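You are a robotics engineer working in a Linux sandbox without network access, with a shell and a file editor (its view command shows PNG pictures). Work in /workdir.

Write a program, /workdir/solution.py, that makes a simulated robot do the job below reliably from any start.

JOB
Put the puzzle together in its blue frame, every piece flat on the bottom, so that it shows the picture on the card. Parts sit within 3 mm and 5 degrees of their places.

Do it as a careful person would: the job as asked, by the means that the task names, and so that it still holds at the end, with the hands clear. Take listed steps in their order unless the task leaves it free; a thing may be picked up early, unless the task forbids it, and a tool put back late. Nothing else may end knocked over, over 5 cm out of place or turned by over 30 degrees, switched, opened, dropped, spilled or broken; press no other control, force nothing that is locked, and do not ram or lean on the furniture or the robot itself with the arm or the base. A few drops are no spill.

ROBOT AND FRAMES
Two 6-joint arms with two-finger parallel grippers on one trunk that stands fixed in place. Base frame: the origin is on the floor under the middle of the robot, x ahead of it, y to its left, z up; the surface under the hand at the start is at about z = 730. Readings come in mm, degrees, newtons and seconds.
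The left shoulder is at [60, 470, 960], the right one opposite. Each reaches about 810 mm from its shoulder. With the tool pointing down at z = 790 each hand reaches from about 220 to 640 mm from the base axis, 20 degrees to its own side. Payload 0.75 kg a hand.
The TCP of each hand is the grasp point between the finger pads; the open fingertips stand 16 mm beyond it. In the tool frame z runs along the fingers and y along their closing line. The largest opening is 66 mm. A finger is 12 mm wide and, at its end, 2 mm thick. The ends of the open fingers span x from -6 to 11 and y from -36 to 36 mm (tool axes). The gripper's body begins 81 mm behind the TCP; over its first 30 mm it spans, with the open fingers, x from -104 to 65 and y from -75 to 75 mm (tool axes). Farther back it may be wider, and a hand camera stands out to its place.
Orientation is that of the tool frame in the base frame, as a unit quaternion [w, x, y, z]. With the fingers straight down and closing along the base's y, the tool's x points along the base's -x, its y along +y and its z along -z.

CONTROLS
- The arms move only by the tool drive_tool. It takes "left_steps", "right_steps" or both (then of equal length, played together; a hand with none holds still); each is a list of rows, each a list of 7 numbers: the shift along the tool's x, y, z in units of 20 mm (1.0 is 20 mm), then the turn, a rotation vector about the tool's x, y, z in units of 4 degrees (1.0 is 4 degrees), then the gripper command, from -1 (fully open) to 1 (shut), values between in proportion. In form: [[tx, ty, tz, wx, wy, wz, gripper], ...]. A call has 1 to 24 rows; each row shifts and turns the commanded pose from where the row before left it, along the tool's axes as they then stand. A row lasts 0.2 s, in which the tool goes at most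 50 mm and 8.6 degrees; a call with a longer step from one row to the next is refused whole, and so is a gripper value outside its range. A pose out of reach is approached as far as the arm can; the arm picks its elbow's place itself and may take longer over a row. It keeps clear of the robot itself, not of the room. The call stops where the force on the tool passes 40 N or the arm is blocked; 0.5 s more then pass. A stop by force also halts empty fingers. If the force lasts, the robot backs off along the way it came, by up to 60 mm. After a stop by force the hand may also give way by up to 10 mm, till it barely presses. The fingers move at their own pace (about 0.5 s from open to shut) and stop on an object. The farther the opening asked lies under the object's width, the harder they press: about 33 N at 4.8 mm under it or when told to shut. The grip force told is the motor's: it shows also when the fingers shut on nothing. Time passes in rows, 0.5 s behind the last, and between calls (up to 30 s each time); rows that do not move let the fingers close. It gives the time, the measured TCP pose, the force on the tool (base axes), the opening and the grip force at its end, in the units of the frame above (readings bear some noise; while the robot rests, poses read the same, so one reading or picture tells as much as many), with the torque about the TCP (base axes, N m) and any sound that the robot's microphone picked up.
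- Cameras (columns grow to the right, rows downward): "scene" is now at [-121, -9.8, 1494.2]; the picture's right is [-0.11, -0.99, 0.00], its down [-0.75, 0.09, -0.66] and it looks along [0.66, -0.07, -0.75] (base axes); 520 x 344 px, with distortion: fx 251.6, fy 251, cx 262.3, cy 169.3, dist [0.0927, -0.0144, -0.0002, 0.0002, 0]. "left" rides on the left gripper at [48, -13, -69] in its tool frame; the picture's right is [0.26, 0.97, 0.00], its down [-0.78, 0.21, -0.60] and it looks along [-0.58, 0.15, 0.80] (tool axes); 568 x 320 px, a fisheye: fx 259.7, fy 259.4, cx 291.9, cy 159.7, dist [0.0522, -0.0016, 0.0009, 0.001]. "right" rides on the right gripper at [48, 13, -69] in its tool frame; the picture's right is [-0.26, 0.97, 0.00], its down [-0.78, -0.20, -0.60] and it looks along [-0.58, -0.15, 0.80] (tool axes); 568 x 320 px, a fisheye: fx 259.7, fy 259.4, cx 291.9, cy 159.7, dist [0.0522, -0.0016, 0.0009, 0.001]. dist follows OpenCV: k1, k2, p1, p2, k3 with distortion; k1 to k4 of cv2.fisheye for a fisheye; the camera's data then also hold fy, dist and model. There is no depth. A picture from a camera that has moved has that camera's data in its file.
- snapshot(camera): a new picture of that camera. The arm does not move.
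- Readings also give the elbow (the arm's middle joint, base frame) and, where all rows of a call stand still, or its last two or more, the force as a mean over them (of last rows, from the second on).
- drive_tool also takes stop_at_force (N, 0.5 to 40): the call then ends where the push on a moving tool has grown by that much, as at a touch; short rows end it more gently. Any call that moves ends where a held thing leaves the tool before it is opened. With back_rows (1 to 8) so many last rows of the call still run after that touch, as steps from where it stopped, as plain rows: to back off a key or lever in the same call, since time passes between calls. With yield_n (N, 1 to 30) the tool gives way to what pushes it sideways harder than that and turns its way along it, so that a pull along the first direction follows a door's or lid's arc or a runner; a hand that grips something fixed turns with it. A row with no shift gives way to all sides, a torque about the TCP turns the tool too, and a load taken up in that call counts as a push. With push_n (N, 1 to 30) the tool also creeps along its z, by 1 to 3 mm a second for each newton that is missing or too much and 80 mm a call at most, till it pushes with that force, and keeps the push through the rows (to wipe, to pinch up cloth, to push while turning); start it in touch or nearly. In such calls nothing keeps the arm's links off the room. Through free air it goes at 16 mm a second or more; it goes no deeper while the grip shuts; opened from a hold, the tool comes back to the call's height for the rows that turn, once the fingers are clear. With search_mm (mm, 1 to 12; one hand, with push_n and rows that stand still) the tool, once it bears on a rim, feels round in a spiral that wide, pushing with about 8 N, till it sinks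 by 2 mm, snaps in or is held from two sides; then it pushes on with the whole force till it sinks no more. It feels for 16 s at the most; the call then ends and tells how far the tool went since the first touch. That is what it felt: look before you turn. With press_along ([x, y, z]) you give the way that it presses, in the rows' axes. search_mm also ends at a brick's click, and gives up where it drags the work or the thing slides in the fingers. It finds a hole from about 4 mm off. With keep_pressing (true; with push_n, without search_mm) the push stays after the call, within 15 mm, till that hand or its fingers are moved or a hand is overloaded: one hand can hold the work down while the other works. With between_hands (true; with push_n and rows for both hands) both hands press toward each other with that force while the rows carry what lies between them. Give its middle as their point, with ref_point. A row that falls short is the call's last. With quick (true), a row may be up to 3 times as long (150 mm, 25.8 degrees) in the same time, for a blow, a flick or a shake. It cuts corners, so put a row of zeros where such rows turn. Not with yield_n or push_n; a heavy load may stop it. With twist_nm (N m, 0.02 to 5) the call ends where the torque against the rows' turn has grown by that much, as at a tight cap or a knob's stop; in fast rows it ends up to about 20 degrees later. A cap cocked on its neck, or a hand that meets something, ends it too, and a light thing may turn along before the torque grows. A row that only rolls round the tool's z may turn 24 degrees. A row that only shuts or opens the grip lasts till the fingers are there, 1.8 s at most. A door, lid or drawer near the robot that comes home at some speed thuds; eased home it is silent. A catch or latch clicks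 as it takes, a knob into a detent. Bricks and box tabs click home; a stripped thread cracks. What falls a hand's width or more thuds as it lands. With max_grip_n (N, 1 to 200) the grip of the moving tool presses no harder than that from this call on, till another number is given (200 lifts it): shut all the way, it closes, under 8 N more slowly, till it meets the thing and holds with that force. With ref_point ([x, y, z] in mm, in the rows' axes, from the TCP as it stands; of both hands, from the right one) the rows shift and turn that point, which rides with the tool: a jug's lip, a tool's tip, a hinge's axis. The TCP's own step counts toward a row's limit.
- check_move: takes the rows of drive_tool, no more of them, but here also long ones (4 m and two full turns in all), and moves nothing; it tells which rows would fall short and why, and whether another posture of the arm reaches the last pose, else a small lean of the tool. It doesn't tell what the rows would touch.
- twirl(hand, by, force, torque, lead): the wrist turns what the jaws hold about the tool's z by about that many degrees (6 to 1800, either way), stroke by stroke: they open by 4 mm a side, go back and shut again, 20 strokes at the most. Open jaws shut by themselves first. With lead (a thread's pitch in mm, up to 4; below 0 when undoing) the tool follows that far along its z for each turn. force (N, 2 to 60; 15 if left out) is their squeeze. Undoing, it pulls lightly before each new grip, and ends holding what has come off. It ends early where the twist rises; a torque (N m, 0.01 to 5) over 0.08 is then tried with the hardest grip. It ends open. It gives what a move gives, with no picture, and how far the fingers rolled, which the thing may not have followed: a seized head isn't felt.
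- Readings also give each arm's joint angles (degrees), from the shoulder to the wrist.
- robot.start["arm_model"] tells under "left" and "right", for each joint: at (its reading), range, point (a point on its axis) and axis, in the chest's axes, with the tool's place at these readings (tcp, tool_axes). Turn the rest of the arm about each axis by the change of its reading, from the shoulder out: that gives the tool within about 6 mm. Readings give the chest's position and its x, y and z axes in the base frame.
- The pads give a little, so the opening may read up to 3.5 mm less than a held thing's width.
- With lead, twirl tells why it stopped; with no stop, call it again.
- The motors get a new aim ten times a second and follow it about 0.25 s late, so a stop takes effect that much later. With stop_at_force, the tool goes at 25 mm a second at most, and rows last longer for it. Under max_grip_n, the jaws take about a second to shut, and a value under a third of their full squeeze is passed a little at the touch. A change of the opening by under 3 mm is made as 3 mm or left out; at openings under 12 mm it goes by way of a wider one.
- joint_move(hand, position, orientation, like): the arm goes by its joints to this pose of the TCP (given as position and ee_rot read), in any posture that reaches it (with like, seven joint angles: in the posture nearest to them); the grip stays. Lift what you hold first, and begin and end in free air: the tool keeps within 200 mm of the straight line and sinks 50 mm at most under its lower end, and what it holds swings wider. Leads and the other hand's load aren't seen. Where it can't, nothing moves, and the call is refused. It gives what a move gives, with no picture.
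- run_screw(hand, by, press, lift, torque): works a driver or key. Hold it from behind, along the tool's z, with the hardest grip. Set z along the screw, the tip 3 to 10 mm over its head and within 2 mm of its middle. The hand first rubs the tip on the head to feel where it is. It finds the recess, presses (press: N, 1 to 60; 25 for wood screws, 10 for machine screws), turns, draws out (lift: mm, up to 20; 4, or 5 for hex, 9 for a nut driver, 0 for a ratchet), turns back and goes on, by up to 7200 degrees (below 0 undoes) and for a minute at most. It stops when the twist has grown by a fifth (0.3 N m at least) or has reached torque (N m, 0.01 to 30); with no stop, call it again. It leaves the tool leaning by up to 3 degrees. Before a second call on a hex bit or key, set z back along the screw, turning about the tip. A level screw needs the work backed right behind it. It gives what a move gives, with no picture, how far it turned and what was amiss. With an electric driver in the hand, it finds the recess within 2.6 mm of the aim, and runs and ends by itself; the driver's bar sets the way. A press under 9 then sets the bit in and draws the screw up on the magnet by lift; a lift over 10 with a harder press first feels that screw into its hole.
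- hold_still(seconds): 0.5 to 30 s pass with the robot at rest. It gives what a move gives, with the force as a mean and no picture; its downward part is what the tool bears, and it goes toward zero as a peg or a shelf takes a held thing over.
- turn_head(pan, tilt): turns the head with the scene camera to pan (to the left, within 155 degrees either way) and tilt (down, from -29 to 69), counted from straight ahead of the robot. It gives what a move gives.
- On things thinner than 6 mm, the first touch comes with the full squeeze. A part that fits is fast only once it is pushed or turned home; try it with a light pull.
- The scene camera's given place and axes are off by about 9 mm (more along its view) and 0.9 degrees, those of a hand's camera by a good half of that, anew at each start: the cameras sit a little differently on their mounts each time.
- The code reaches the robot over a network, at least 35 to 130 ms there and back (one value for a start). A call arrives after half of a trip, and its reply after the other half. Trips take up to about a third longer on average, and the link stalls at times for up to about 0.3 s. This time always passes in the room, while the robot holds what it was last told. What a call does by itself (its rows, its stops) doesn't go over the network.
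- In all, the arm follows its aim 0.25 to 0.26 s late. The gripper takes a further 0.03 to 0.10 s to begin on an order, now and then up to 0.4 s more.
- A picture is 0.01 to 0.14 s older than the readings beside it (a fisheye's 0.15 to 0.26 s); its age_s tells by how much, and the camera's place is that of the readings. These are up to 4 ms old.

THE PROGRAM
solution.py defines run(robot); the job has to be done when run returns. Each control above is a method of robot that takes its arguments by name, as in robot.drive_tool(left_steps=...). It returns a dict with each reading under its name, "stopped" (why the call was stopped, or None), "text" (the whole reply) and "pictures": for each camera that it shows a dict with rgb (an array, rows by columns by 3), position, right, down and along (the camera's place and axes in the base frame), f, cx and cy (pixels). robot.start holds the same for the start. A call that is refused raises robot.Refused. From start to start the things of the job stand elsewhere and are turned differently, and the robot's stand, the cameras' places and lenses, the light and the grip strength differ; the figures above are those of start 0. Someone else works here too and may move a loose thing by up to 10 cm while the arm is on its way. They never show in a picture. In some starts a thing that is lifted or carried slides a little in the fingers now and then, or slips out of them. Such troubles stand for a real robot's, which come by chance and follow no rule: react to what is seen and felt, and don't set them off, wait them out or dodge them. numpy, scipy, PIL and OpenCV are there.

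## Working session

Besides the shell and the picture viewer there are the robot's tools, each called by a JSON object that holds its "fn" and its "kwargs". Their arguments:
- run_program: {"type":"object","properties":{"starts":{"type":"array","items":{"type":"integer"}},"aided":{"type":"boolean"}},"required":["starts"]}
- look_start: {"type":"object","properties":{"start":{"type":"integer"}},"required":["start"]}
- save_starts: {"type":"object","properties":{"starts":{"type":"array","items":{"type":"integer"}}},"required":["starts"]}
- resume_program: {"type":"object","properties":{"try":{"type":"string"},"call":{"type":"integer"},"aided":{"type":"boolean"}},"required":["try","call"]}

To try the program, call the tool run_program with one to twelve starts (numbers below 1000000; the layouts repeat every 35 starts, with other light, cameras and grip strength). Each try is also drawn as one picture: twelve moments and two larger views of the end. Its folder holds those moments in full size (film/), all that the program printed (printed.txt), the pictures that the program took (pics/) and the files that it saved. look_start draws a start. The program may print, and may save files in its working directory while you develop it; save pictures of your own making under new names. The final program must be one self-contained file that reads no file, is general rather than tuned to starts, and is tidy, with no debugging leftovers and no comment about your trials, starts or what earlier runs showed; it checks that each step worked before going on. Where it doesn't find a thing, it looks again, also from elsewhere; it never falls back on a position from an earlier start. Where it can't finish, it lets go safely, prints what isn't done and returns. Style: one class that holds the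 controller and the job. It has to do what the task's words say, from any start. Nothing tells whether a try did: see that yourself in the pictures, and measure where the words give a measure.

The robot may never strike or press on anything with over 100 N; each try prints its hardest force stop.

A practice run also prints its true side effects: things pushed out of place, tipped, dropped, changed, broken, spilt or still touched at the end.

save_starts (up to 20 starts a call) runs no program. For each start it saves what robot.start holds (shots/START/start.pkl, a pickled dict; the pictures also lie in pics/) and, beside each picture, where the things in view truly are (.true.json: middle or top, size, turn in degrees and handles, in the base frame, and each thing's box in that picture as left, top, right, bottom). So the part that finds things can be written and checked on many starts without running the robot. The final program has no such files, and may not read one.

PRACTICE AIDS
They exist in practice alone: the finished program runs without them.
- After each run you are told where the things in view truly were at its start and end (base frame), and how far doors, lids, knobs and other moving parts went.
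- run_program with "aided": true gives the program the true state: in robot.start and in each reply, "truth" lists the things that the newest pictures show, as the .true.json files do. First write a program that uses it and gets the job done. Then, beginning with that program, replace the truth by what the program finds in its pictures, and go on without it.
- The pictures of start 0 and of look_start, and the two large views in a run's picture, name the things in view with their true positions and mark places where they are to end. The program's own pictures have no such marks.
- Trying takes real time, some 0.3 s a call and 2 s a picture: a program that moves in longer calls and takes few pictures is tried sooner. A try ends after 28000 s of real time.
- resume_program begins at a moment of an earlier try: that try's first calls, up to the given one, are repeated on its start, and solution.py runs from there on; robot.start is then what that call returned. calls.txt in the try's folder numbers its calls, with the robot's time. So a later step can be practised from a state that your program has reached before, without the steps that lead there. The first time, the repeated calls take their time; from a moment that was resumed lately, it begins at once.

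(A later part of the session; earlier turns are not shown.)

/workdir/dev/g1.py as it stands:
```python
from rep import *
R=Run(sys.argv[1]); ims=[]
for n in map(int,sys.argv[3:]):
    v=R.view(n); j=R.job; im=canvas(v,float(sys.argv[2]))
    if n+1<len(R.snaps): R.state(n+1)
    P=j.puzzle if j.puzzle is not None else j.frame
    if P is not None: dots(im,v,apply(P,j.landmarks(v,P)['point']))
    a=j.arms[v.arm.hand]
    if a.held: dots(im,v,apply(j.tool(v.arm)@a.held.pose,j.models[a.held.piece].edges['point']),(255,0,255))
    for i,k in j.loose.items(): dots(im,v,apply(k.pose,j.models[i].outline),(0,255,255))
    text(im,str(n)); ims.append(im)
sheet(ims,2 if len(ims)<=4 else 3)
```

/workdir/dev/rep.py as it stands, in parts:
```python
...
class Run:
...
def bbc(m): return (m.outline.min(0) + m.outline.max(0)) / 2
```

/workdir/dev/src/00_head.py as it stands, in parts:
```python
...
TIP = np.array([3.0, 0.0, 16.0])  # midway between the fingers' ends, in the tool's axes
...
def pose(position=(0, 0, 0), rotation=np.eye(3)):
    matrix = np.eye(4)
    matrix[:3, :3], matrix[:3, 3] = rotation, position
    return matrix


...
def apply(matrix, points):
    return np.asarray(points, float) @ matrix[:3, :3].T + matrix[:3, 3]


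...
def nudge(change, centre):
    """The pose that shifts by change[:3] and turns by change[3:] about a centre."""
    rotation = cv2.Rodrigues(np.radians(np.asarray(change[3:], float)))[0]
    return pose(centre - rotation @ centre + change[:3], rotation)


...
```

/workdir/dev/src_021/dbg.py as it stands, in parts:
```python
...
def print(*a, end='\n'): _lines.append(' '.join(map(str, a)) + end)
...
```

{"fn": "run_program", "kwargs": {"starts": [56,47,64,65,6,8,10,11,13,15,18,19]}}

```text
start 56: the program ran to its end; ended at 740 s after 613 calls; force stops 0; side effects: none; picture: runs/022_start56/film.png
truly, at the start (base frame, mm): puzzle piece middle [332.0, 136.0, 747.0], turned 6.0 degrees; puzzle piece middle [328.0, 40.0, 747.0], turned 68.0 degrees; puzzle piece middle [441.0, -405.0, 747.0], turned -2.0 degrees; puzzle piece middle [414.0, 185.0, 747.0], turned -153.0 degrees; puzzle piece middle [579.0, -603.0, 738.0], turned 60.0 degrees; puzzle piece middle [356.0, -582.0, 738.0], turned 124.0 degrees; puzzle piece middle [603.0, 182.0, 746.0], turned -13.0 degrees; puzzle piece middle [448.0, -573.0, 743.0], turned -7.0 degrees; puzzle piece middle [630.0, 90.0, 738.0], turned 102.0 degrees; puzzle piece middle [434.0, 64.0, 747.0], turned 133.0 degrees; puzzle piece middle [540.0, -342.0, 747.0], turned -163.0 degrees; puzzle piece middle [336.0, -354.0, 747.0], turned 83.0 degrees; puzzle frame middle [430.0, -175.0, 745.0], turned -90.0 degrees; cream project board middle [430.0, -175.0, 737.0], turned -90.0 degrees
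truly, at the end (base frame, mm): puzzle piece middle [377.0, -106.0, 752.0], turned -89.0 degrees; puzzle piece middle [427.0, -99.0, 752.0], turned -90.0 degrees; puzzle piece middle [478.0, -106.0, 752.0], turned -89.0 degrees; puzzle piece middle [384.0, -150.0, 752.0], turned -90.0 degrees; puzzle piece middle [428.0, -150.0, 752.0], turned -89.0 degrees; puzzle piece middle [472.0, -149.0, 752.0], turned -90.0 degrees; puzzle piece middle [378.0, -201.0, 752.0], turned -90.0 degrees; puzzle piece middle [429.0, -201.0, 752.0], turned -90.0 degrees; puzzle piece middle [480.0, -200.0, 752.0], turned -89.0 degrees; puzzle piece middle [385.0, -250.0, 752.0], turned -90.0 degrees; puzzle piece middle [429.0, -243.0, 752.0], turned -90.0 degrees; puzzle piece middle [474.0, -250.0, 752.0], turned -90.0 degrees
placed 12 cpu 25 sim 739.9 calls 613

start 47: the program ran to its end; ended at 672 s after 583 calls; force stops 0; side effects: none; picture: runs/022_start47/film.png
truly, at the start (base frame, mm): puzzle piece middle [331.0, 212.0, 747.0], turned -24.0 degrees; puzzle piece middle [574.0, 5.0, 747.0], turned 18.0 degrees; puzzle piece middle [437.0, -269.0, 747.0], turned 7.0 degrees; puzzle piece middle [463.0, 113.0, 747.0], turned 20.0 degrees; puzzle piece middle [581.0, -510.0, 738.0], turned -170.0 degrees; puzzle piece middle [325.0, -392.0, 747.0], turned 1.0 degrees; puzzle piece middle [439.0, 325.0, 743.0], turned 102.0 degrees; puzzle piece middle [436.0, -419.0, 747.0], turned 124.0 degrees; puzzle piece middle [622.0, 268.0, 744.0], turned 1.0 degrees; puzzle piece middle [513.0, 222.0, 747.0], turned 47.0 degrees; puzzle piece middle [552.0, -277.0, 747.0], turned -45.0 degrees; puzzle piece middle [345.0, -300.0, 747.0], turned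 -163.0 degrees; puzzle frame middle [430.0, -75.0, 745.0], turned -90.0 degrees; cream project board middle [430.0, -75.0, 737.0], turned -90.0 degrees
truly, at the end (base frame, mm): puzzle piece middle [380.0, -4.0, 752.0], turned -90.0 degrees; puzzle piece middle [431.0, 2.0, 752.0], turned -90.0 degrees; puzzle piece middle [482.0, -5.0, 752.0], turned -90.0 degrees; puzzle piece middle [387.0, -48.0, 752.0], turned -90.0 degrees; puzzle piece middle [431.0, -48.0, 752.0], turned -90.0 degrees; puzzle piece middle [475.0, -49.0, 752.0], turned -90.0 degrees; puzzle piece middle [380.0, -99.0, 752.0], turned -90.0 degrees; puzzle piece middle [431.0, -99.0, 752.0], turned -90.0 degrees; puzzle piece middle [482.0, -99.0, 752.0], turned -90.0 degrees; puzzle piece middle [387.0, -148.0, 752.0], turned -90.0 degrees; puzzle piece middle [431.0, -142.0, 752.0], turned -90.0 degrees; puzzle piece middle [475.0, -149.0, 752.0], turned -91.0 degrees; box of coloured card middle [295.0, -880.0, 769.0], turned -180.0 degrees
placed 12 cpu 28 sim 672.3 calls 583

start 64: the program ran to its end; ended at 677 s after 573 calls; force stops 0; side effects: none; picture: runs/022_start64/film.png
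truly, at the start (base frame, mm): puzzle piece middle [316.0, 266.0, 747.0], turned 99.0 degrees; puzzle piece middle [328.0, 101.0, 747.0], turned 29.0 degrees; puzzle piece middle [418.0, -311.0, 747.0], turned -174.0 degrees; puzzle piece middle [447.0, 241.0, 747.0], turned 110.0 degrees; puzzle piece middle [599.0, -481.0, 743.0], turned -85.0 degrees; puzzle piece middle [341.0, -464.0, 744.0], turned 141.0 degrees; puzzle piece middle [528.0, 348.0, 738.0], turned 114.0 degrees; puzzle piece middle [370.0, 367.0, 738.0], turned -98.0 degrees; puzzle piece middle [624.0, 165.0, 743.0], turned -46.0 degrees; puzzle piece middle [583.0, -148.0, 747.0], turned 130.0 degrees; puzzle piece middle [313.0, -252.0, 747.0], turned 31.0 degrees; puzzle frame middle [430.0, -75.0, 745.0], turned -90.0 degrees; cream project board middle [430.0, -75.0, 737.0], turned -90.0 degrees
truly, at the end (base frame, mm): puzzle piece middle [380.0, -5.0, 752.0], turned -90.0 degrees; puzzle piece middle [431.0, 2.0, 752.0], turned -91.0 degrees; puzzle piece middle [482.0, -6.0, 752.0], turned -90.0 degrees; puzzle piece middle [387.0, -49.0, 752.0], turned -91.0 degrees; puzzle piece middle [431.0, -49.0, 752.0], turned -90.0 degrees; puzzle piece middle [475.0, -49.0, 752.0], turned -90.0 degrees; puzzle piece middle [380.0, -99.0, 752.0], turned -90.0 degrees; puzzle piece middle [431.0, -100.0, 752.0], turned -91.0 degrees; puzzle piece middle [482.0, -100.0, 752.0], turned -90.0 degrees; puzzle piece middle [387.0, -149.0, 752.0], turned -90.0 degrees; puzzle piece middle [430.0, -142.0, 752.0], turned -90.0 degrees; puzzle piece middle [474.0, -150.0, 752.0], turned -91.0 degrees; box of coloured card middle [295.0, -880.0, 769.0], turned 180.0 degrees
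placed 12 cpu 27 sim 676.6 calls 573

start 65: the program ran to its end; ended at 594 s after 568 calls; force stops 0; side effects: none; picture: runs/022_start65/film.png
truly, at the start (base frame, mm): puzzle piece middle [228.0, 208.0, 747.0], turned -34.0 degrees; puzzle piece middle [226.0, 50.0, 747.0], turned -85.0 degrees; puzzle piece middle [338.0, -295.0, 747.0], turned -142.0 degrees; puzzle piece middle [481.0, 47.0, 747.0], turned -135.0 degrees; puzzle piece middle [473.0, -444.0, 747.0], turned -174.0 degrees; puzzle piece middle [246.0, -532.0, 742.0], turned 56.0 degrees; puzzle piece middle [331.0, 261.0, 744.0], turned -68.0 degrees; puzzle piece middle [271.0, -428.0, 747.0], turned 56.0 degrees; puzzle piece middle [425.0, 214.0, 747.0], turned 59.0 degrees; puzzle piece middle [354.0, 61.0, 747.0], turned -45.0 degrees; puzzle piece middle [449.0, -333.0, 747.0], turned -37.0 degrees; puzzle piece middle [218.0, -332.0, 747.0], turned 103.0 degrees; puzzle frame middle [330.0, -125.0, 745.0], turned -90.0 degrees; cream project board middle [330.0, -125.0, 737.0], turned -90.0 degrees; harbour picture card middle [667.0, -202.0, 841.0], turned -67.0 degrees
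truly, at the end (base frame, mm): puzzle piece middle [281.0, -54.0, 752.0], turned -90.0 degrees; puzzle piece middle [331.0, -48.0, 752.0], turned -90.0 degrees; puzzle piece middle [382.0, -54.0, 752.0], turned -90.0 degrees; puzzle piece middle [287.0, -98.0, 752.0], turned -90.0 degrees; puzzle piece middle [331.0, -98.0, 752.0], turned -91.0 degrees; puzzle piece middle [375.0, -98.0, 752.0], turned -90.0 degrees; puzzle piece middle [280.0, -149.0, 752.0], turned -91.0 degrees; puzzle piece middle [330.0, -149.0, 752.0], turned -90.0 degrees; puzzle piece middle [382.0, -149.0, 752.0], turned -90.0 degrees; puzzle piece middle [286.0, -198.0, 752.0], turned -91.0 degrees; puzzle piece middle [330.0, -192.0, 752.0], turned -90.0 degrees; puzzle piece middle [375.0, -199.0, 752.0], turned -91.0 degrees
placed 12 cpu 25 sim 594.4 calls 568

start 6: the program ran to its end; ended at 685 s after 569 calls; force stops 0; side effects: none; picture: runs/022_start6/film.png
truly, at the start (base frame, mm): puzzle piece middle [282.0, 136.0, 747.0], turned 6.0 degrees; puzzle piece middle [275.0, 20.0, 747.0], turned 104.0 degrees; puzzle piece middle [405.0, -337.0, 747.0], turned 9.0 degrees; puzzle piece middle [419.0, 227.0, 738.0], turned 95.0 degrees; puzzle piece middle [519.0, -500.0, 747.0], turned 24.0 degrees; puzzle piece middle [321.0, -577.0, 738.0], turned -98.0 degrees; puzzle piece middle [391.0, 69.0, 747.0], turned -120.0 degrees; puzzle piece middle [413.0, -515.0, 747.0], turned -153.0 degrees; puzzle piece middle [531.0, 172.0, 747.0], turned 0.0 degrees; puzzle piece middle [492.0, -6.0, 747.0], turned -88.0 degrees; puzzle piece middle [496.0, -348.0, 747.0], turned 96.0 degrees; puzzle piece middle [290.0, -376.0, 747.0], turned 34.0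 degrees; puzzle frame middle [380.0, -175.0, 745.0], turned -90.0 degrees; cream project board middle [380.0, -175.0, 737.0], turned -90.0 degrees
truly, at the end (base frame, mm): puzzle piece middle [329.0, -105.0, 752.0], turned -91.0 degrees; puzzle piece middle [380.0, -99.0, 752.0], turned -90.0 degrees; puzzle piece middle [431.0, -106.0, 752.0], turned -90.0 degrees; puzzle piece middle [336.0, -149.0, 752.0], turned -90.0 degrees; puzzle piece middle [380.0, -149.0, 752.0], turned -90.0 degrees; puzzle piece middle [424.0, -149.0, 752.0], turned -90.0 degrees; puzzle piece middle [329.0, -200.0, 752.0], turned -91.0 degrees; puzzle piece middle [380.0, -200.0, 752.0], turned -90.0 degrees; puzzle piece middle [431.0, -200.0, 752.0], turned -90.0 degrees; puzzle piece middle [335.0, -249.0, 752.0], turned -90.0 degrees; puzzle piece middle [379.0, -243.0, 752.0], turned -91.0 degrees; puzzle piece middle [423.0, -250.0, 752.0], turned -91.0 degrees
placed 12 cpu 23 sim 684.6 calls 569

start 8: the program ran to its end; ended at 735 s after 600 calls; force stops 0; side effects: none; picture: runs/022_start8/film.png
truly, at the start (base frame, mm): puzzle piece middle [269.0, 192.0, 747.0], turned 78.0 degrees; puzzle piece middle [275.0, 20.0, 747.0], turned 104.0 degrees; puzzle piece middle [397.0, -387.0, 747.0], turned -27.0 degrees; puzzle piece middle [534.0, -11.0, 747.0], turned 82.0 degrees; puzzle piece middle [552.0, -553.0, 745.0], turned 68.0 degrees; puzzle piece middle [275.0, -522.0, 747.0], turned -120.0 degrees; puzzle piece middle [467.0, 173.0, 747.0], turned -42.0 degrees; puzzle piece middle [399.0, -565.0, 744.0], turned 0.0 degrees; puzzle piece middle [581.0, 72.0, 743.0], turned -5.0 degrees; puzzle piece middle [347.0, 141.0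, 747.0], turned -98.0 degrees; puzzle piece middle [494.0, -344.0, 747.0], turned 9.0 degrees; puzzle piece middle [307.0, -372.0, 747.0], turned -78.0 degrees; puzzle frame middle [380.0, -175.0, 745.0], turned -90.0 degrees; cream project board middle [380.0, -175.0, 737.0], turned -90.0 degrees
truly, at the end (base frame, mm): puzzle piece middle [330.0, -104.0, 752.0], turned -90.0 degrees; puzzle piece middle [380.0, -98.0, 752.0], turned -91.0 degrees; puzzle piece middle [431.0, -105.0, 752.0], turned -90.0 degrees; puzzle piece middle [336.0, -148.0, 752.0], turned -90.0 degrees; puzzle piece middle [380.0, -148.0, 752.0], turned -90.0 degrees; puzzle piece middle [424.0, -148.0, 752.0], turned -90.0 degrees; puzzle piece middle [329.0, -199.0, 752.0], turned -90.0 degrees; puzzle piece middle [380.0, -199.0, 752.0], turned -90.0 degrees; puzzle piece middle [431.0, -199.0, 752.0], turned -90.0 degrees; puzzle piece middle [336.0, -248.0, 752.0], turned -90.0 degrees; puzzle piece middle [380.0, -242.0, 752.0], turned -91.0 degrees; puzzle piece middle [424.0, -249.0, 752.0], turned -91.0 degrees; harbour picture card middle [683.0, -279.0, 841.0], turned -85.0 degrees
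placed 12 cpu 27 sim 735.3 calls 600

start 10: the program ran to its end; ended at 583 s after 537 calls; force stops 0; side effects: none; picture: runs/022_start10/film.png
truly, at the start (base frame, mm): puzzle piece middle [282.0, 36.0, 747.0], turned 6.0 degrees; puzzle piece middle [272.0, -55.0, 747.0], turned -174.0 degrees; puzzle piece middle [434.0, -455.0, 747.0], turned 82.0 degrees; puzzle piece middle [400.0, -67.0, 747.0], turned 125.0 degrees; puzzle piece middle [534.0, -628.0, 747.0], turned 28.0 degrees; puzzle piece middle [294.0, -692.0, 738.0], turned -16.0 degrees; puzzle piece middle [407.0, 105.0, 745.0], turned 11.0 degrees; puzzle piece middle [327.0, -570.0, 747.0], turned -120.0 degrees; puzzle piece middle [559.0, 12.0, 745.0], turned 171.0 degrees; puzzle piece middle [514.0, 120.0, 743.0], turned 176.0 degrees; puzzle piece middle [532.0, -526.0, 747.0], turned 119.0 degrees; puzzle piece middle [355.0, -457.0, 747.0], turned -79.0 degrees; puzzle frame middle [380.0, -275.0, 745.0], turned -90.0 degrees; cream project board middle [380.0, -275.0, 737.0], turned -90.0 degrees
truly, at the end (base frame, mm): puzzle piece middle [330.0, -205.0, 752.0], turned -90.0 degrees; puzzle piece middle [381.0, -198.0, 752.0], turned -90.0 degrees; puzzle piece middle [431.0, -205.0, 752.0], turned -90.0 degrees; puzzle piece middle [337.0, -249.0, 752.0], turned -90.0 degrees; puzzle piece middle [381.0, -249.0, 752.0], turned -90.0 degrees; puzzle piece middle [425.0, -249.0, 752.0], turned -90.0 degrees; puzzle piece middle [330.0, -300.0, 752.0], turned -90.0 degrees; puzzle piece middle [381.0, -300.0, 752.0], turned -90.0 degrees; puzzle piece middle [431.0, -300.0, 752.0], turned -90.0 degrees; puzzle piece middle [337.0, -349.0,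 752.0], turned -91.0 degrees; puzzle piece middle [380.0, -343.0, 752.0], turned -90.0 degrees; puzzle piece middle [424.0, -350.0, 752.0], turned -91.0 degrees; puzzle frame middle [380.0, -275.0, 745.0], turned -90.0 degrees; cream project board middle [380.0, -275.0, 737.0], turned -90.0 degrees
placed 12 cpu 21 sim 583.1 calls 537

start 11: the program ran to its end; ended at 664 s after 544 calls; force stops 0; side effects: none; picture: runs/022_start11/film.png
truly, at the start (base frame, mm): puzzle piece middle [279.0, 179.0, 747.0], turned -20.0 degrees; puzzle piece middle [278.0, 47.0, 747.0], turned 110.0 degrees; puzzle piece middle [387.0, -369.0, 747.0], turned 7.0 degrees; puzzle piece middle [516.0, 22.0, 747.0], turned -14.0 degrees; puzzle piece middle [471.0, -541.0, 747.0], turned 144.0 degrees; puzzle piece middle [349.0, -581.0, 742.0], turned -14.0 degrees; puzzle piece middle [414.0, 278.0, 738.0], turned -97.0 degrees; puzzle piece middle [309.0, -486.0, 747.0], turned -180.0 degrees; puzzle piece middle [495.0, 157.0, 747.0], turned -44.0 degrees; puzzle piece middle [380.0, 13.0, 747.0], turned 179.0 degrees; puzzle piece middle [460.0, -390.0, 747.0], turned 88.0 degrees; puzzle piece middle [281.0, -371.0, 747.0], turned 79.0 degrees; puzzle frame middle [380.0, -175.0, 745.0], turned -90.0 degrees; cream project board middle [380.0, -175.0, 737.0], turned -90.0 degrees; harbour picture card middle [673.0, -289.0, 841.0], turned -84.0 degrees
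truly, at the end (base frame, mm): puzzle piece middle [328.0, -106.0, 752.0], turned -89.0 degrees; puzzle piece middle [379.0, -99.0, 752.0], turned -90.0 degrees; puzzle piece middle [430.0, -106.0, 752.0], turned -90.0 degrees; puzzle piece middle [335.0, -150.0, 752.0], turned -89.0 degrees; puzzle piece middle [379.0, -150.0, 752.0], turned -90.0 degrees; puzzle piece middle [424.0, -150.0, 752.0], turned -90.0 degrees; puzzle piece middle [329.0, -201.0, 752.0], turned -90.0 degrees; puzzle piece middle [380.0, -201.0, 752.0], turned -90.0 degrees; puzzle piece middle [430.0, -201.0, 752.0], turned -90.0 degrees; puzzle piece middle [336.0, -250.0, 752.0], turned -90.0 degrees; puzzle piece middle [380.0, -243.0, 752.0], turned -90.0 degrees; puzzle piece middle [424.0, -250.0, 752.0], turned -90.0 degrees; harbour picture card middle [673.0, -289.0, 841.0], turned -84.0 degrees
placed 12 cpu 22 sim 664.0 calls 544

start 13: the program ran to its end; ended at 600 s after 516 calls; force stops 0; side effects: none; picture: runs/022_start13/film.png
truly, at the start (base frame, mm): puzzle piece middle [267.0, 271.0, 747.0], turned -125.0 degrees; puzzle piece middle [532.0, 15.0, 747.0], turned -57.0 degrees; puzzle piece middle [378.0, -282.0, 747.0], turned 121.0 degrees; puzzle piece middle [538.0, 137.0, 747.0], turned 12.0 degrees; puzzle piece middle [560.0, -377.0, 745.0], turned -19.0 degrees; puzzle piece middle [279.0, -455.0, 745.0], turned 149.0 degrees; puzzle piece middle [385.0, 207.0, 747.0], turned -109.0 degrees; puzzle piece middle [384.0, -459.0, 745.0], turned -4.0 degrees; puzzle piece middle [373.0, 356.0, 738.0], turned -7.0 degrees; puzzle piece middle [342.0, 116.0, 747.0], turned 96.0 degrees; puzzle piece middle [519.0, -261.0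, 747.0], turned 8.0 degrees; puzzle piece middle [300.0, -286.0, 747.0], turned 8.0 degrees; puzzle frame middle [380.0, -75.0, 745.0], turned -90.0 degrees; cream project board middle [380.0, -75.0, 737.0], turned -90.0 degrees
truly, at the end (base frame, mm): puzzle piece middle [330.0, -4.0, 752.0], turned -90.0 degrees; puzzle piece middle [381.0, 3.0, 752.0], turned -90.0 degrees; puzzle piece middle [432.0, -4.0, 752.0], turned -90.0 degrees; puzzle piece middle [337.0, -47.0, 752.0], turned -90.0 degrees; puzzle piece middle [380.0, -47.0, 752.0], turned -90.0 degrees; puzzle piece middle [425.0, -47.0, 752.0], turned -90.0 degrees; puzzle piece middle [330.0, -98.0, 752.0], turned -90.0 degrees; puzzle piece middle [380.0, -98.0, 752.0], turned -90.0 degrees; puzzle piece middle [431.0, -98.0, 752.0], turned -90.0 degrees; puzzle piece middle [336.0, -147.0, 752.0], turned -90.0 degrees; puzzle piece middle [380.0, -141.0, 752.0], turned -91.0 degrees; puzzle piece middle [424.0, -148.0, 752.0], turned -91.0 degrees
placed 12 cpu 22 sim 599.5 calls 516

start 15: the program ran to its end; ended at 738 s after 619 calls; force stops 0; side effects: none; picture: runs/022_start15/film.png
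truly, at the start (base frame, mm): puzzle piece middle [332.0, 86.0, 747.0], turned 6.0 degrees; puzzle piece middle [325.0, -30.0, 747.0], turned 104.0 degrees; puzzle piece middle [466.0, -421.0, 747.0], turned 37.0 degrees; puzzle piece middle [568.0, -19.0, 747.0], turned -105.0 degrees; puzzle piece middle [579.0, -591.0, 747.0], turned 154.0 degrees; puzzle piece middle [318.0, -611.0, 744.0], turned 147.0 degrees; puzzle piece middle [458.0, 206.0, 738.0], turned 34.0 degrees; puzzle piece middle [452.0, -685.0, 738.0], turned 113.0 degrees; puzzle piece middle [531.0, 106.0, 747.0], turned -101.0 degrees; puzzle piece middle [453.0, -46.0, 747.0], turned 27.0 degrees; puzzle piece middle [559.0, -477.0, 747.0], turned -127.0 degrees; puzzle piece middle [361.0, -451.0, 747.0], turned -29.0 degrees; puzzle frame middle [430.0, -225.0, 745.0], turned -90.0 degrees; cream project board middle [430.0, -225.0, 737.0], turned -90.0 degrees
truly, at the end (base frame, mm): puzzle piece middle [381.0, -154.0, 752.0], turned -90.0 degrees; puzzle piece middle [431.0, -148.0, 752.0], turned -90.0 degrees; puzzle piece middle [482.0, -155.0, 752.0], turned -90.0 degrees; puzzle piece middle [387.0, -198.0, 752.0], turned -90.0 degrees; puzzle piece middle [431.0, -198.0, 752.0], turned -91.0 degrees; puzzle piece middle [475.0, -198.0, 752.0], turned -90.0 degrees; puzzle piece middle [380.0, -249.0, 752.0], turned -91.0 degrees; puzzle piece middle [431.0, -249.0, 752.0], turned -90.0 degrees; puzzle piece middle [482.0, -250.0, 752.0], turned -91.0 degrees; puzzle piece middle [387.0, -298.0, 752.0], turned -90.0 degrees; puzzle piece middle [430.0, -292.0, 752.0], turned -91.0 degrees; puzzle piece middle [474.0, -299.0, 752.0], turned -90.0 degrees; puzzle frame middle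 [431.0, -225.0, 745.0], turned -90.0 degrees; cream project board middle [430.0, -225.0, 737.0], turned -90.0 degrees
placed 12 cpu 24 sim 737.8 calls 619

start 18: the program ran to its end; ended at 698 s after 576 calls; force stops 0; side effects: none; picture: runs/022_start18/film.png
truly, at the start (base frame, mm): puzzle piece middle [282.0, 186.0, 747.0], turned 6.0 degrees; puzzle piece middle [273.0, 96.0, 747.0], turned -93.0 degrees; puzzle piece middle [402.0, -398.0, 747.0], turned -25.0 degrees; puzzle piece middle [464.0, 47.0, 747.0], turned 12.0 degrees; puzzle piece middle [499.0, -524.0, 743.0], turned -87.0 degrees; puzzle piece middle [268.0, -440.0, 747.0], turned 47.0 degrees; puzzle piece middle [454.0, 171.0, 747.0], turned -162.0 degrees; puzzle piece middle [364.0, -508.0, 744.0], turned 87.0 degrees; puzzle piece middle [478.0, 251.0, 745.0], turned 0.0 degrees; puzzle piece middle [572.0, 109.0, 743.0], turned 14.0 degrees; puzzle piece middle [535.0, -308.0, 747.0], turned 17.0 degrees; puzzle piece middle [302.0, -339.0, 747.0], turned 60.0 degrees; puzzle frame middle [380.0, -125.0, 745.0], turned -90.0 degrees; cream project board middle [380.0, -125.0, 737.0], turned -90.0 degrees; harbour picture card middle [695.0, -179.0, 841.0], turned -87.0 degrees
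truly, at the end (base frame, mm): puzzle piece middle [329.0, -56.0, 752.0], turned -90.0 degrees; puzzle piece middle [379.0, -49.0, 752.0], turned -90.0 degrees; puzzle piece middle [430.0, -56.0, 752.0], turned -90.0 degrees; puzzle piece middle [336.0, -99.0, 752.0], turned -90.0 degrees; puzzle piece middle [379.0, -99.0, 752.0], turned -90.0 degrees; puzzle piece middle [424.0, -99.0, 752.0], turned -90.0 degrees; puzzle piece middle [329.0, -150.0, 752.0], turned -90.0 degrees; puzzle piece middle [380.0, -150.0, 752.0], turned -90.0 degrees; puzzle piece middle [430.0, -150.0, 752.0], turned -90.0 degrees; puzzle piece middle [336.0, -200.0, 752.0], turned -90.0 degrees; puzzle piece middle [380.0, -193.0, 752.0], turned -90.0 degrees; puzzle piece middle [424.0, -200.0, 752.0], turned -90.0 degrees
placed 12 cpu 24 sim 698.1 calls 576

start 19: the program ran to its end; ended at 629 s after 555 calls; force stops 0; side effects: none; picture: runs/022_start19/film.png
truly, at the start (base frame, mm): puzzle piece middle [282.0, 236.0, 747.0], turned 6.0 degrees; puzzle piece middle [275.0, 120.0, 747.0], turned 104.0 degrees; puzzle piece middle [548.0, -231.0, 748.0], turned -175.0 degrees; puzzle piece middle [537.0, 99.0, 747.0], turned 80.0 degrees; puzzle piece middle [426.0, -363.0, 747.0], turned -81.0 degrees; puzzle piece middle [270.0, -456.0, 744.0], turned -84.0 degrees; puzzle piece middle [315.0, 302.0, 745.0], turned -180.0 degrees; puzzle piece middle [475.0, -517.0, 738.0], turned 51.0 degrees; puzzle piece middle [535.0, 299.0, 746.0], turned -111.0 degrees; puzzle piece middle [419.0, 330.0, 738.0], turned 123.0 degrees; puzzle piece middle [541.0, -97.0, 747.0], turned 139.0 degrees; puzzle piece middle [268.0, -288.0, 747.0], turned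 153.0 degrees; puzzle frame middle [380.0, -75.0, 745.0], turned -90.0 degrees; cream project board middle [380.0, -75.0, 737.0], turned -90.0 degrees
truly, at the end (base frame, mm): puzzle piece middle [330.0, -4.0, 752.0], turned -90.0 degrees; puzzle piece middle [380.0, 3.0, 752.0], turned -91.0 degrees; puzzle piece middle [431.0, -4.0, 752.0], turned -90.0 degrees; puzzle piece middle [337.0, -48.0, 752.0], turned -90.0 degrees; puzzle piece middle [380.0, -48.0, 752.0], turned -90.0 degrees; puzzle piece middle [425.0, -48.0, 752.0], turned -90.0 degrees; puzzle piece middle [330.0, -99.0, 752.0], turned -90.0 degrees; puzzle piece middle [380.0, -99.0, 752.0], turned -90.0 degrees; puzzle piece middle [431.0, -99.0, 752.0], turned -90.0 degrees; puzzle piece middle [336.0, -149.0, 752.0], turned -90.0 degrees; puzzle piece middle [380.0, -142.0, 752.0], turned -90.0 degrees; puzzle piece middle [424.0, -149.0, 752.0], turned -91.0 degrees
placed 12 cpu 24 sim 628.5 calls 555
```

```bash
cd /workdir/dev; ls ../runs/022_start56 ../runs/022_start56/film | head -40; python sm.py 022 2>&1 | cut -c1-230
```

```text
../runs/022_start56:
calls.txt
film
film.png
log.pkl
notes.txt
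pics
printed.txt
solution.py

../runs/022_start56/film:
00_0s.png
01_39s.png
02_67s.png
03_101s.png
04_129s.png
05_185s.png
06_232s.png
07_324s.png
08_401s.png
09_550s.png
10_647s.png
11_740s.png
##### 022_start10 51.3 frame [ 385.79 -280.83 760.3 ] card True  n 12 weak {5: 0.99} | placed 12 cpu 21 sim 583.1 calls 537
   8r:3/5/0 9r:3/7/1 10l*:2/0/0 10r:2/8/1 11r:2/8/1 4r:3/6/1 5r:5/0/0 5r:4/5/1 6r:3/5/1 7r:2/6/1 0r:10/6/1 1r:2/7/1 2l*:2/0/0 2r:6/6/3 3l*:3/0/0 3r:5/7/1 16
     117.3 10l* 134.1 held [ 0.1 -2.6 0.14 0.38 1.06 12.48] 0.96 
     247.9 5r STOP  row 4 (right hand): the held thing left the tool; the commanded pose ; 264.1 GONE 45.2; 264.1 GIVE UP 5 
     537.9 3r 579.6 DOUBTED []; The puzzle is complete. 
##### 022_start11 58.8 frame [ 392.83 -176.37 759.51] card True  n 12 weak {} | placed 12 cpu 22 sim 664.0 calls 544
   8r:2/4/0 9r:3/8/1 10l*:4/0/0 10r:6/6/1 11r:2/7/1 4r:5/8/2 5r:3/6/2 6r:3/6/1 7r:2/6/1 0l*:4/0/0 0r:3/6/1 1l*:4/0/0 1r:2/6/2 2l*:2/0/0 2r:3/8/2 3r:3/6/1 16
     623.3 3r 660.5 DOUBTED []; The puzzle is complete. 
##### 022_start13 67.3 frame [379.42 -76.29 759.86] card True  n 12 weak {} | placed 12 cpu 22 sim 599.5 calls 516
   8r:2/4/0 9r:4/13/2 10l*:4/0/0 10r:2/8/3 11r:2/9/1 4r:2/7/1 5r:5/5/1 6r:2/5/1 7r:2/9/1 0l:2/7/1 1l:2/6/1 2l:2/6/1 3l*:3/0/0 3r:5/8/1 14
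     174.3 10r 226.4 DOUBTED [] 
     545.4 3r 595.5 DOUBTED []; The puzzle is complete. 
##### 022_start15 65.7 frame [ 425.06 -228.14 758.29] card True  n 12 weak {5: 0.98} | placed 12 cpu 24 sim 737.8 calls 619
   8r:4/5/0 9r:5/7/1 10l*:4/0/0 10r:5/8/1 11r:2/8/1 4r:4/6/1 5r:3/6/4 6r:3/5/2 7r:9/7/3 0l*:4/0/0 0r:4/7/1 1l*:4/0/0 1r:4/10/1 2l*:3/0/0 2r:2/6/1 3r:2/0/0 3r:4/6/1 17
     216.2 11r 250.8 SEAT 11 [ 0.54 0.39 2.72 -0.27 5.93 -0.01] 0.91 5.42; 250.8 PRESS 11; 270.2 DOUBTED [] 
     676.6 3r STOP  row 20 (right hand): the held thing left the tool; the commanded pose; 691.8 INSERT FAILED; 693.0 GONE 43.3; 695.4 RECOVER 3 [ 417.78 -165.94 828.33]; 696.8 FALLEN 3 [np.float64(0.97)] 
     696.8 3r 733.8 DOUBTED []; The puzzle is complete. 
##### 022_start18 63.5 frame [ 382.98 -124.92 758.48] card True  n 12 weak {} | placed 12 cpu 24 sim 698.1 calls 576
   8r:2/5/0 9r:2/7/1 10l*:2/0/0 10r:2/6/1 11r:3/6/1 4l*:3/0/0 4r:2/7/1 5r:2/6/1 6r:3/4/1 7r:2/6/1 0l:2/9/1 1l*:0/0/0 1r:4/11/6 2l*:8/0/0 2r:2/7/1 3l*:3/0/0 3r:3/6/1 17
     397.4 0l 431.3 SEAT 0 [ 1.03 -0.53 2.13 3.91 0.19 -0.03] 0.92 3.81; 431.3 PRESS 0; 465.6 DOUBTED [] 
     469.4 1l* 478.6 NOT THERE; 478.6 RECOVER 1 [467.58 40.35 752.24] 
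     650.4 3r 694.3 DOUBTED []; The puzzle is complete. 
##### 022_start19 68.8 frame [380.37 -68.46 760.13] card True  n 12 weak {8: 0.99} | placed 12 cpu 24 sim 628.5 calls 555
   8r:3/4/0 9r:2/8/1 10l*:2/0/0 10r:2/7/1 11r:5/9/1 4l:2/8/1 5r:2/5/2 6r:2/4/1 7r*:2/0/0 7r:2/8/4 0l:2/8/1 1l*:2/0/0 1l:2/7/2 2l:2/9/1 3l*:2/0/0 3r:3/8/1 16
     150.8 10r 186.0 DOUBTED [] 
     565.4 3r 605.5 SEAT 3 [ 0.14 -0.5 3.69 2.84 2.25 -0.75] 0.78 5.85; 605.5 PRESS 3; 624.7 DOUBTED []; The puzzle is complete. 
##### 022_start47 86.3 frame [433.09 -77.35 760.38] card True  n 12 weak {10: 0.96, 5: 0.95} | placed 12 cpu 28 sim 672.3 calls 583
   8r:2/4/0 9r:2/7/1 10l*:5/0/0 10r:6/7/1 11r:2/11/2 4l*:2/0/0 4l*:4/0/0 4l:2/8/1 5r:6/6/1 6r:3/5/1 7r:5/6/2 0l:2/10/3 1l:4/8/1 2l:2/6/1 3l*:2/0/0 3r:4/9/1 16
     263.8 4l* STOP  row 4 (left hand): the held thing left the tool; the commanded pose i; 276.8 GONE 38.9; 279.6 RECOVER 4 [481.24 72.8 805.75]; 281.2 FALLEN 4 [np.float64(0.1), np.float64(0.1), np.float64(0.31), np.float64(0; 2
     619.1 3r 668.2 DOUBTED []; The puzzle is complete. 
##### 022_start56 55.3 frame [ 433.61 -171.29 760.45] card True  n 12 weak {} | placed 12 cpu 25 sim 739.9 calls 613
   8r:2/5/0 9r:4/7/1 10l*:10/0/0 4r:2/8/1 10l*:4/0/0 10r:3/6/1 11r:4/7/1 5r:2/4/1 6r:3/6/2 7r:2/7/2 0l*:3/0/0 0r:5/8/1 1l*:2/0/0 1r:4/6/2 2l*:2/0/0 2r:4/6/2 3l*:3/0/0 3r:5/11/7 18
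     117.1 10l* 138.8 GIVE UP 10 
     183.2 10l* 200.6 held [-4.48 0.28 -0.03 0.36 0.08 -2.06] 0.96 
     662.4 3r 736.3 DOUBTED []; The puzzle is complete. 
##### 022_start6 61.3 frame [ 380.27 -175.98 760.79] card True  n 12 weak {} | placed 12 cpu 23 sim 684.6 calls 569
   8r:2/4/0 9r:2/8/1 10l*:2/0/0 10r:2/9/2 11r:3/7/1 4r:4/7/1 5r:3/4/1 6r:3/5/1 7r:2/8/1 0l*:4/0/0 0r:6/7/1 1l*:4/0/0 1r:2/6/2 2l*:3/0/0 2r:3/6/2 3r*:2/0/0 3r:3/8/3 17
     631.9 3r 680.7 DOUBTED []; The puzzle is complete. 
##### 022_start64 89.8 frame [432.81 -72.44 760.41] card True  n 12 weak {10: 0.92} | placed 12 cpu 27 sim 676.6 calls 573
   8r:2/4/0 9r:3/6/1 10l*:2/0/0 10r:2/7/0 11r:2/8/1 4l:3/7/1 5r:4/5/3 6r:6/7/1 7r*:5/0/0 7r:2/6/1 0l:2/8/1 1l:3/12/3 2l:3/11/1 3l*:3/0/0 3r:5/8/1 15
     192.3 10r 227.8 DOUBTED [] 
     527.3 2l 568.7 SEAT 2 [ 0.83 0.45 3.45 -0.37 1.87 0.29] 0.87 4.63; 568.7 PRESS 2; 601.4 DOUBTED [] 
     631.0 3r 672.9 DOUBTED []; The puzzle is complete. 
##### 022_start65 56.8 frame [ 332.11 -125.97 761.09] card True  n 12 weak {} | placed 12 cpu 25 sim 594.4 calls 568
   8r:2/8/0 9r:2/7/2 10l*:0/0/0 10l*:0/0/0 10l*:3/0/0 10r:6/7/1 11r:2/8/1 4r:5/6/1 5r:2/6/1 6r:3/4/1 7r:3/7/6 0l*:2/0/0 0l:5/8/2 1l*:6/0/0 1r:5/7/1 2l:2/7/1 3r:5/7/3 17
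     127.5 10l* 131.5 ELSEWHERE [-41.72 -34.29 -4.15 0.02 -1.86 2.91] 
     131.5 10l* 134.2 ELSEWHERE [-26.52 -18.64 0.16 -1.02 0.09 1.43] 
     545.4 3r 590.9 DOUBTED []; The puzzle is complete. 
##### 022_start8 78.0 frame [ 390.46 -176.89 756.93] card True  n 12 weak {} | placed 12 cpu 27 sim 735.3 calls 600
   8r:0/0/0 8r:2/6/0 9r:3/8/1 10l*:4/0/0 10r:3/7/1 11r:3/7/2 4r:4/8/1 5r:6/5/1 6r:3/5/1 7r:2/7/1 0l*:3/0/0 0l:2/7/1 1r*:3/0/0 1r:2/6/1 2l*:4/0/0 2r:5/7/3 3l*:4/0/0 3r:6/9/1 18
     78.0 8r 83.7 NOT THERE; 83.7 RECOVER 8 [ 398.3 -386.81 754.9 ] 
     421.0 0l* STOP  row 5 (left hand): the held thing left the tool; the commanded pose i; 435.7 GONE 40.3; 438.1 RECOVER 0 [280.59 168.93 815.59] 
     675.1 3r 731.4 DOUBTED []; The puzzle is complete. 
```

View /workdir/runs/022_start56/film.png

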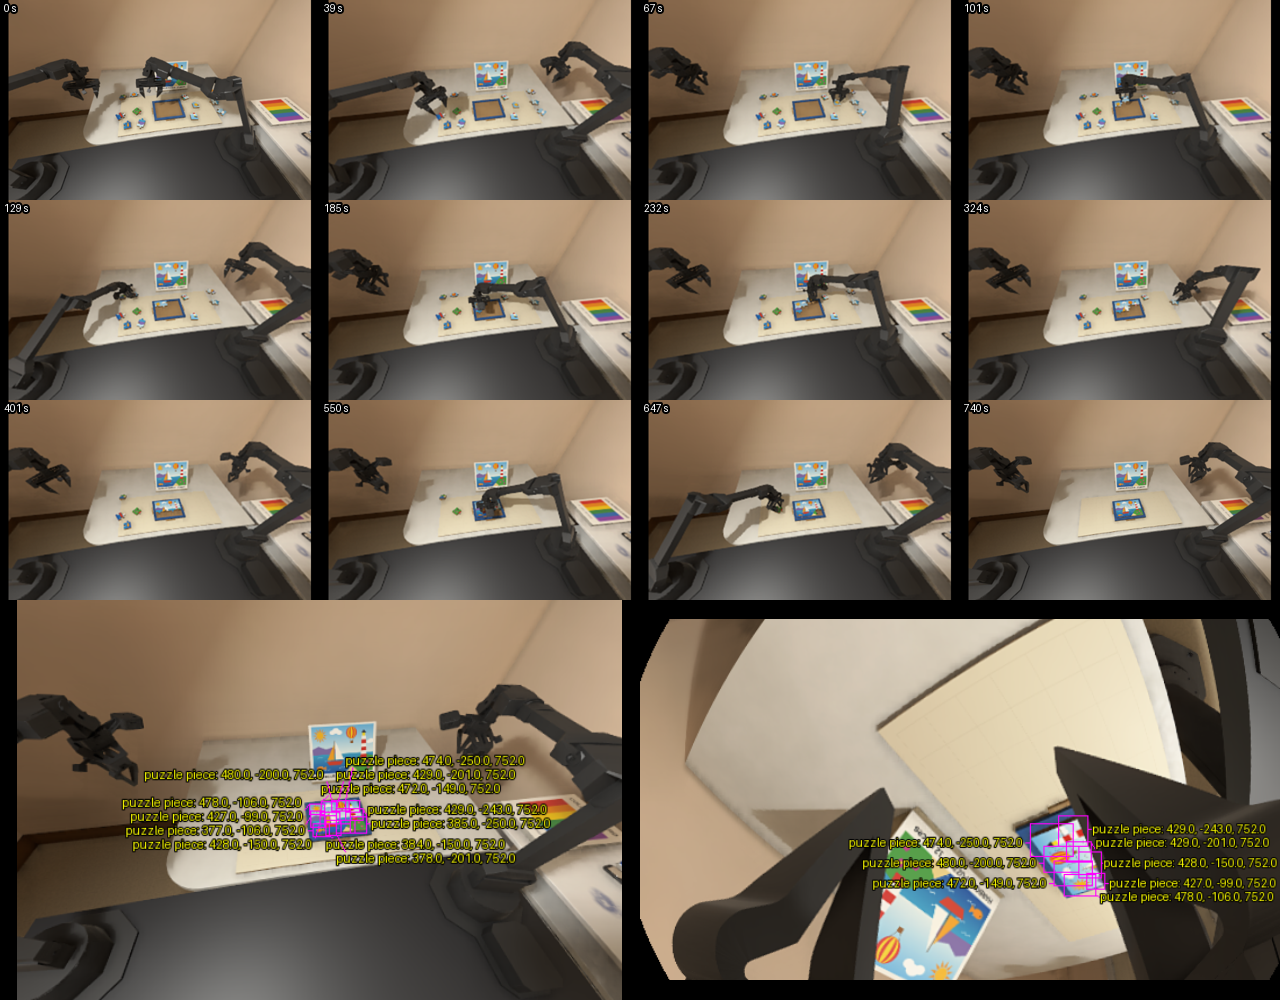

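```bash
cd /workdir/dev; cat > /tmp/a.py <<'E'
from rep import *
r=Run('022_start56'); j=r.job
print([ (i,bbc(j.models[i])[[1,0]].round(1)*(1,-1)) for i in (0,4,8,1,5,9,2,6,10,3,7,11)])
n=len(r.snaps); print(n)
E
python < /tmp/a.py; grep "CHECKED\|DOUBT" ../runs/022_start56/notes.txt | cut -c1-140; tail -40 ../runs/022_start56/notes.txt | grep "snap\| frame" | tail -5; n=$(grep snap ../runs/022_start56/notes.txt | tail -1 | awk '{print $2}'); rm -f out/m.png; python g1.py 022_start56 1.6 $((n-1)) $n
```

```text
[(0, array([-51. ,  69.7])), (4, array([-0.5, 76.5])), (8, array([50.5, 69.7])), (1, array([-44.2,  26. ])), (5, array([-0.5, 26. ])), (9, array([43.7, 26. ])), (2, array([-51., -25.])), (6, array([ -0.5, -25. ])), (10, array([ 50.5, -25. ])), (3, array([-44.2, -74.5])), (7, array([ -0.5, -67.7])), (11, array([ 43.7, -74.5]))]
251
733.8 CHECKED 8 [ 0.08 -0.69 -0.28 -0.06  1.38  0.68] 0.92 [0.18 0.2  0.94 1.59 1.51 0.33] [ 0.1  -0.73  0.47]
733.8 CHECKED 9 [ 0.05 -0.14 -0.87  0.36 -1.25  0.17] 0.9 [0.19 0.18 1.38 2.83 2.31 0.41] [-0.02 -0.26  0.29]
733.8 CHECKED 4 [ 0.07 -0.65 -0.18 -0.12  0.33 -0.02] 0.97 [0.11 0.07 0.41 0.86 1.03 0.19] [ 0.1  -0.65 -0.03]
733.8 CHECKED 5 [ 0.08 -0.21 -0.19  0.28  0.29  0.61] 0.98 [0.08 0.07 0.41 1.04 0.85 0.14] [ 0.04 -0.2   0.63]
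733.8 CHECKED 0 [ 0.12 -0.67 -0.39  0.13  0.35  0.43] 0.62 [0.15 0.35 1.06 1.22 1.74 0.5 ] [ 0.17 -0.52  0.54]
733.8 CHECKED 1 [ 0.15 -0.12 -0.28  0.64 -0.17  0.09] 0.9 [0.15 0.25 0.83 0.89 1.55 0.41] [ 0.14 -0.08  0.03]
736.3 CHECKED 10 [ 0.    0.11  0.07 -0.09 -0.36  0.21] 0.93 [0.09 0.15 0.45 0.73 0.61 0.22] [-0.    0.14  0.25]
736.3 CHECKED 11 [-0.06  0.36 -0.11  0.83  0.07 -0.1 ] 0.89 [0.09 0.2  0.94 1.45 2.33 0.32] [-0.08  0.33 -0.04]
736.3 CHECKED 6 [-0.12  0.19 -0.06 -0.14 -0.91 -0.08] 0.96 [0.1  0.08 0.43 1.05 1.04 0.19] [-0.1   0.19 -0.1 ]
736.3 CHECKED 7 [-0.3   0.13  0.23 -0.86  0.06 -0.28] 0.98 [0.07 0.07 0.44 1.5  1.19 0.16] [-0.28  0.1  -0.27]
736.3 CHECKED 2 [-0.1  -0.01  0.24 -0.85 -0.84 -0.06] 0.71 [0.17 0.25 0.78 1.16 1.3  0.36] [-0.13 -0.08 -0.26]
736.3 CHECKED 3 [-0.25 -0.25  0.22 -0.22  0.4  -0.04] 0.97 [0.13 0.18 0.7  0.8  1.03 0.27] [-0.25 -0.31  0.01]
736.3 DOUBTED []
731.5 frame [-0.19 -0.47 -0.27  0.03 -0.06  0.13] 0.89 1688
   snap 249 call 610
733.8 frame [ 0.5  -0.96 -0.22 -0.36 -0.6   0.04] 0.91 1904
   snap 250 call 612
736.3 frame [-0.48  0.1  -0.25 -0.41 -0.24  0.09] 0.88 2238
```

View /workdir/dev/out/m.png

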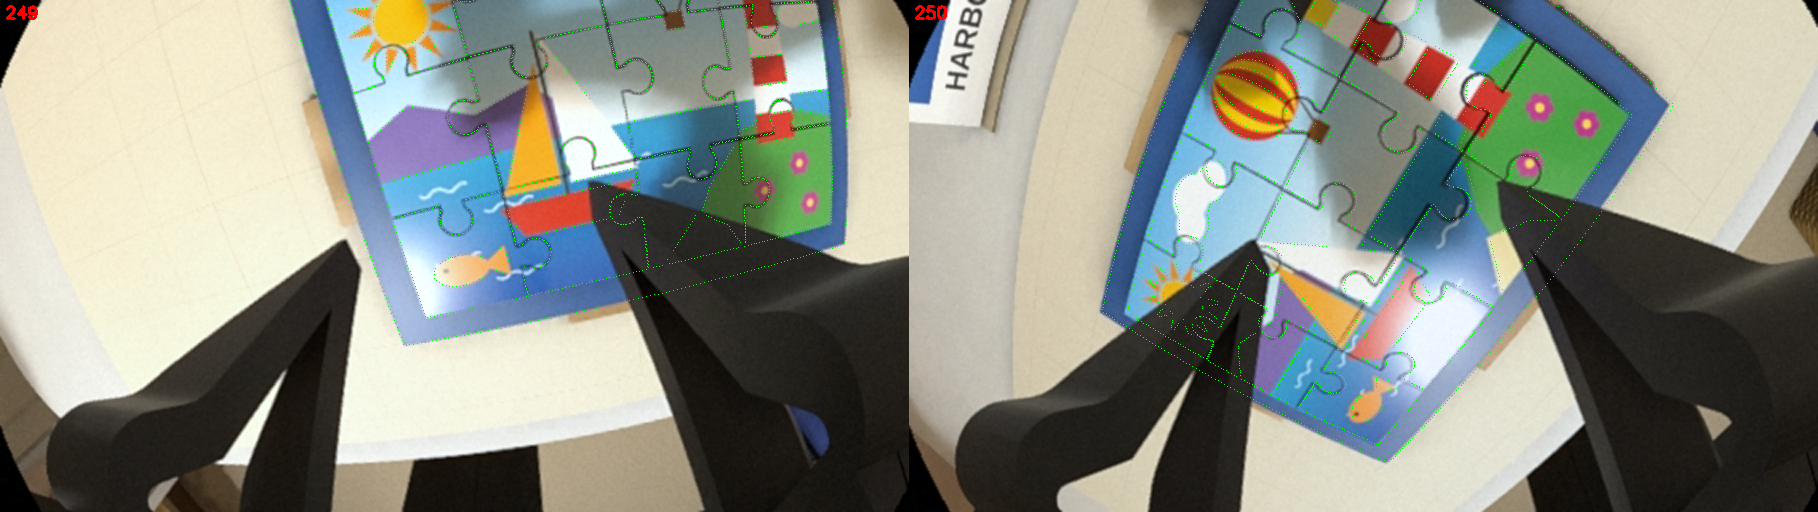

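```bash
cd /workdir/dev; cat > /tmp/a.py <<'E'
from rep import *
H=[]
for d in sorted(glob.glob('/workdir/runs/02[12]*')):
    L=pickle.load(open(d+'/log.pkl','rb'))['log']; last=None; held=False; out=[]
    for e in L:
        if e['name']=='snapshot':
            st=e['state']; held=[h for h,a in st['arms'].items() if a.held]; off={h:a.offsets for h,a in st['arms'].items()}
        if e['name']=='drive_tool':
            h=list(e['kw'])[0].split('_')[0]; rows=np.array(list(e['kw'].values())[0])
            if held and h in held and last is not None and len(rows)>4 and e['rep'][h+'_gripper_width']<60:
                T=pose(last[h+'_position'],Rotation.from_quat(np.roll(last[h+'_ee_rot'],-1)).as_matrix()); zs=[]
                for r in rows:
                    T=T@nudge(r[:6]*(20,20,20,4,4,4),np.zeros(3)); zs.append(apply(T,TIP)[2])
                H+=zs
                if max(zs)>850: out.append((e['t'],h,int(max(zs)),sum(z>850 for z in zs)))
            last=e['rep']
    print(d[-11:],out)
H=np.array(H); print(len(H),np.percentile(H,[10,50,90,95,99]),(H>850).mean())
E
python < /tmp/a.py | cut -c1-200; grep -h "left the tool" ../runs/0[12]*/notes.txt | cut -c1-30 | sort | uniq -c
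```

```text
021_start12 [(464.6, 'left', 1024, np.int64(13)), (643.2, 'left', 1026, np.int64(14)), (720.4, 'right', 884, np.int64(5))]
021_start17 []
021_start21 []
021_start22 []
021_start27 [(182.2, 'left', 1020, np.int64(14)), (380.7, 'left', 1019, np.int64(13))]
021_start29 []
021_start30 []
021_start34 []
/021_start4 []
/021_start5 [(275.2, 'right', 893, np.int64(5)), (295.2, 'right', 892, np.int64(5))]
022_start10 []
022_start11 []
022_start13 []
022_start15 []
022_start18 []
022_start19 []
022_start47 [(281.2, 'left', 889, np.int64(4))]
022_start56 []
/022_start6 []
022_start64 []
022_start65 []
/022_start8 [(439.9, 'left', 894, np.int64(4))]
15283 [765.83 786.63 798.28 800.69 807.79] 0.0050382778250343515
      1 STOP  stopped in row 20 (right
      1 STOP  stopped in row 3 (left h
      1 STOP  stopped in row 4 (left h
      5 STOP  stopped in row 4 (right 
      2 STOP  stopped in row 5 (left h
```

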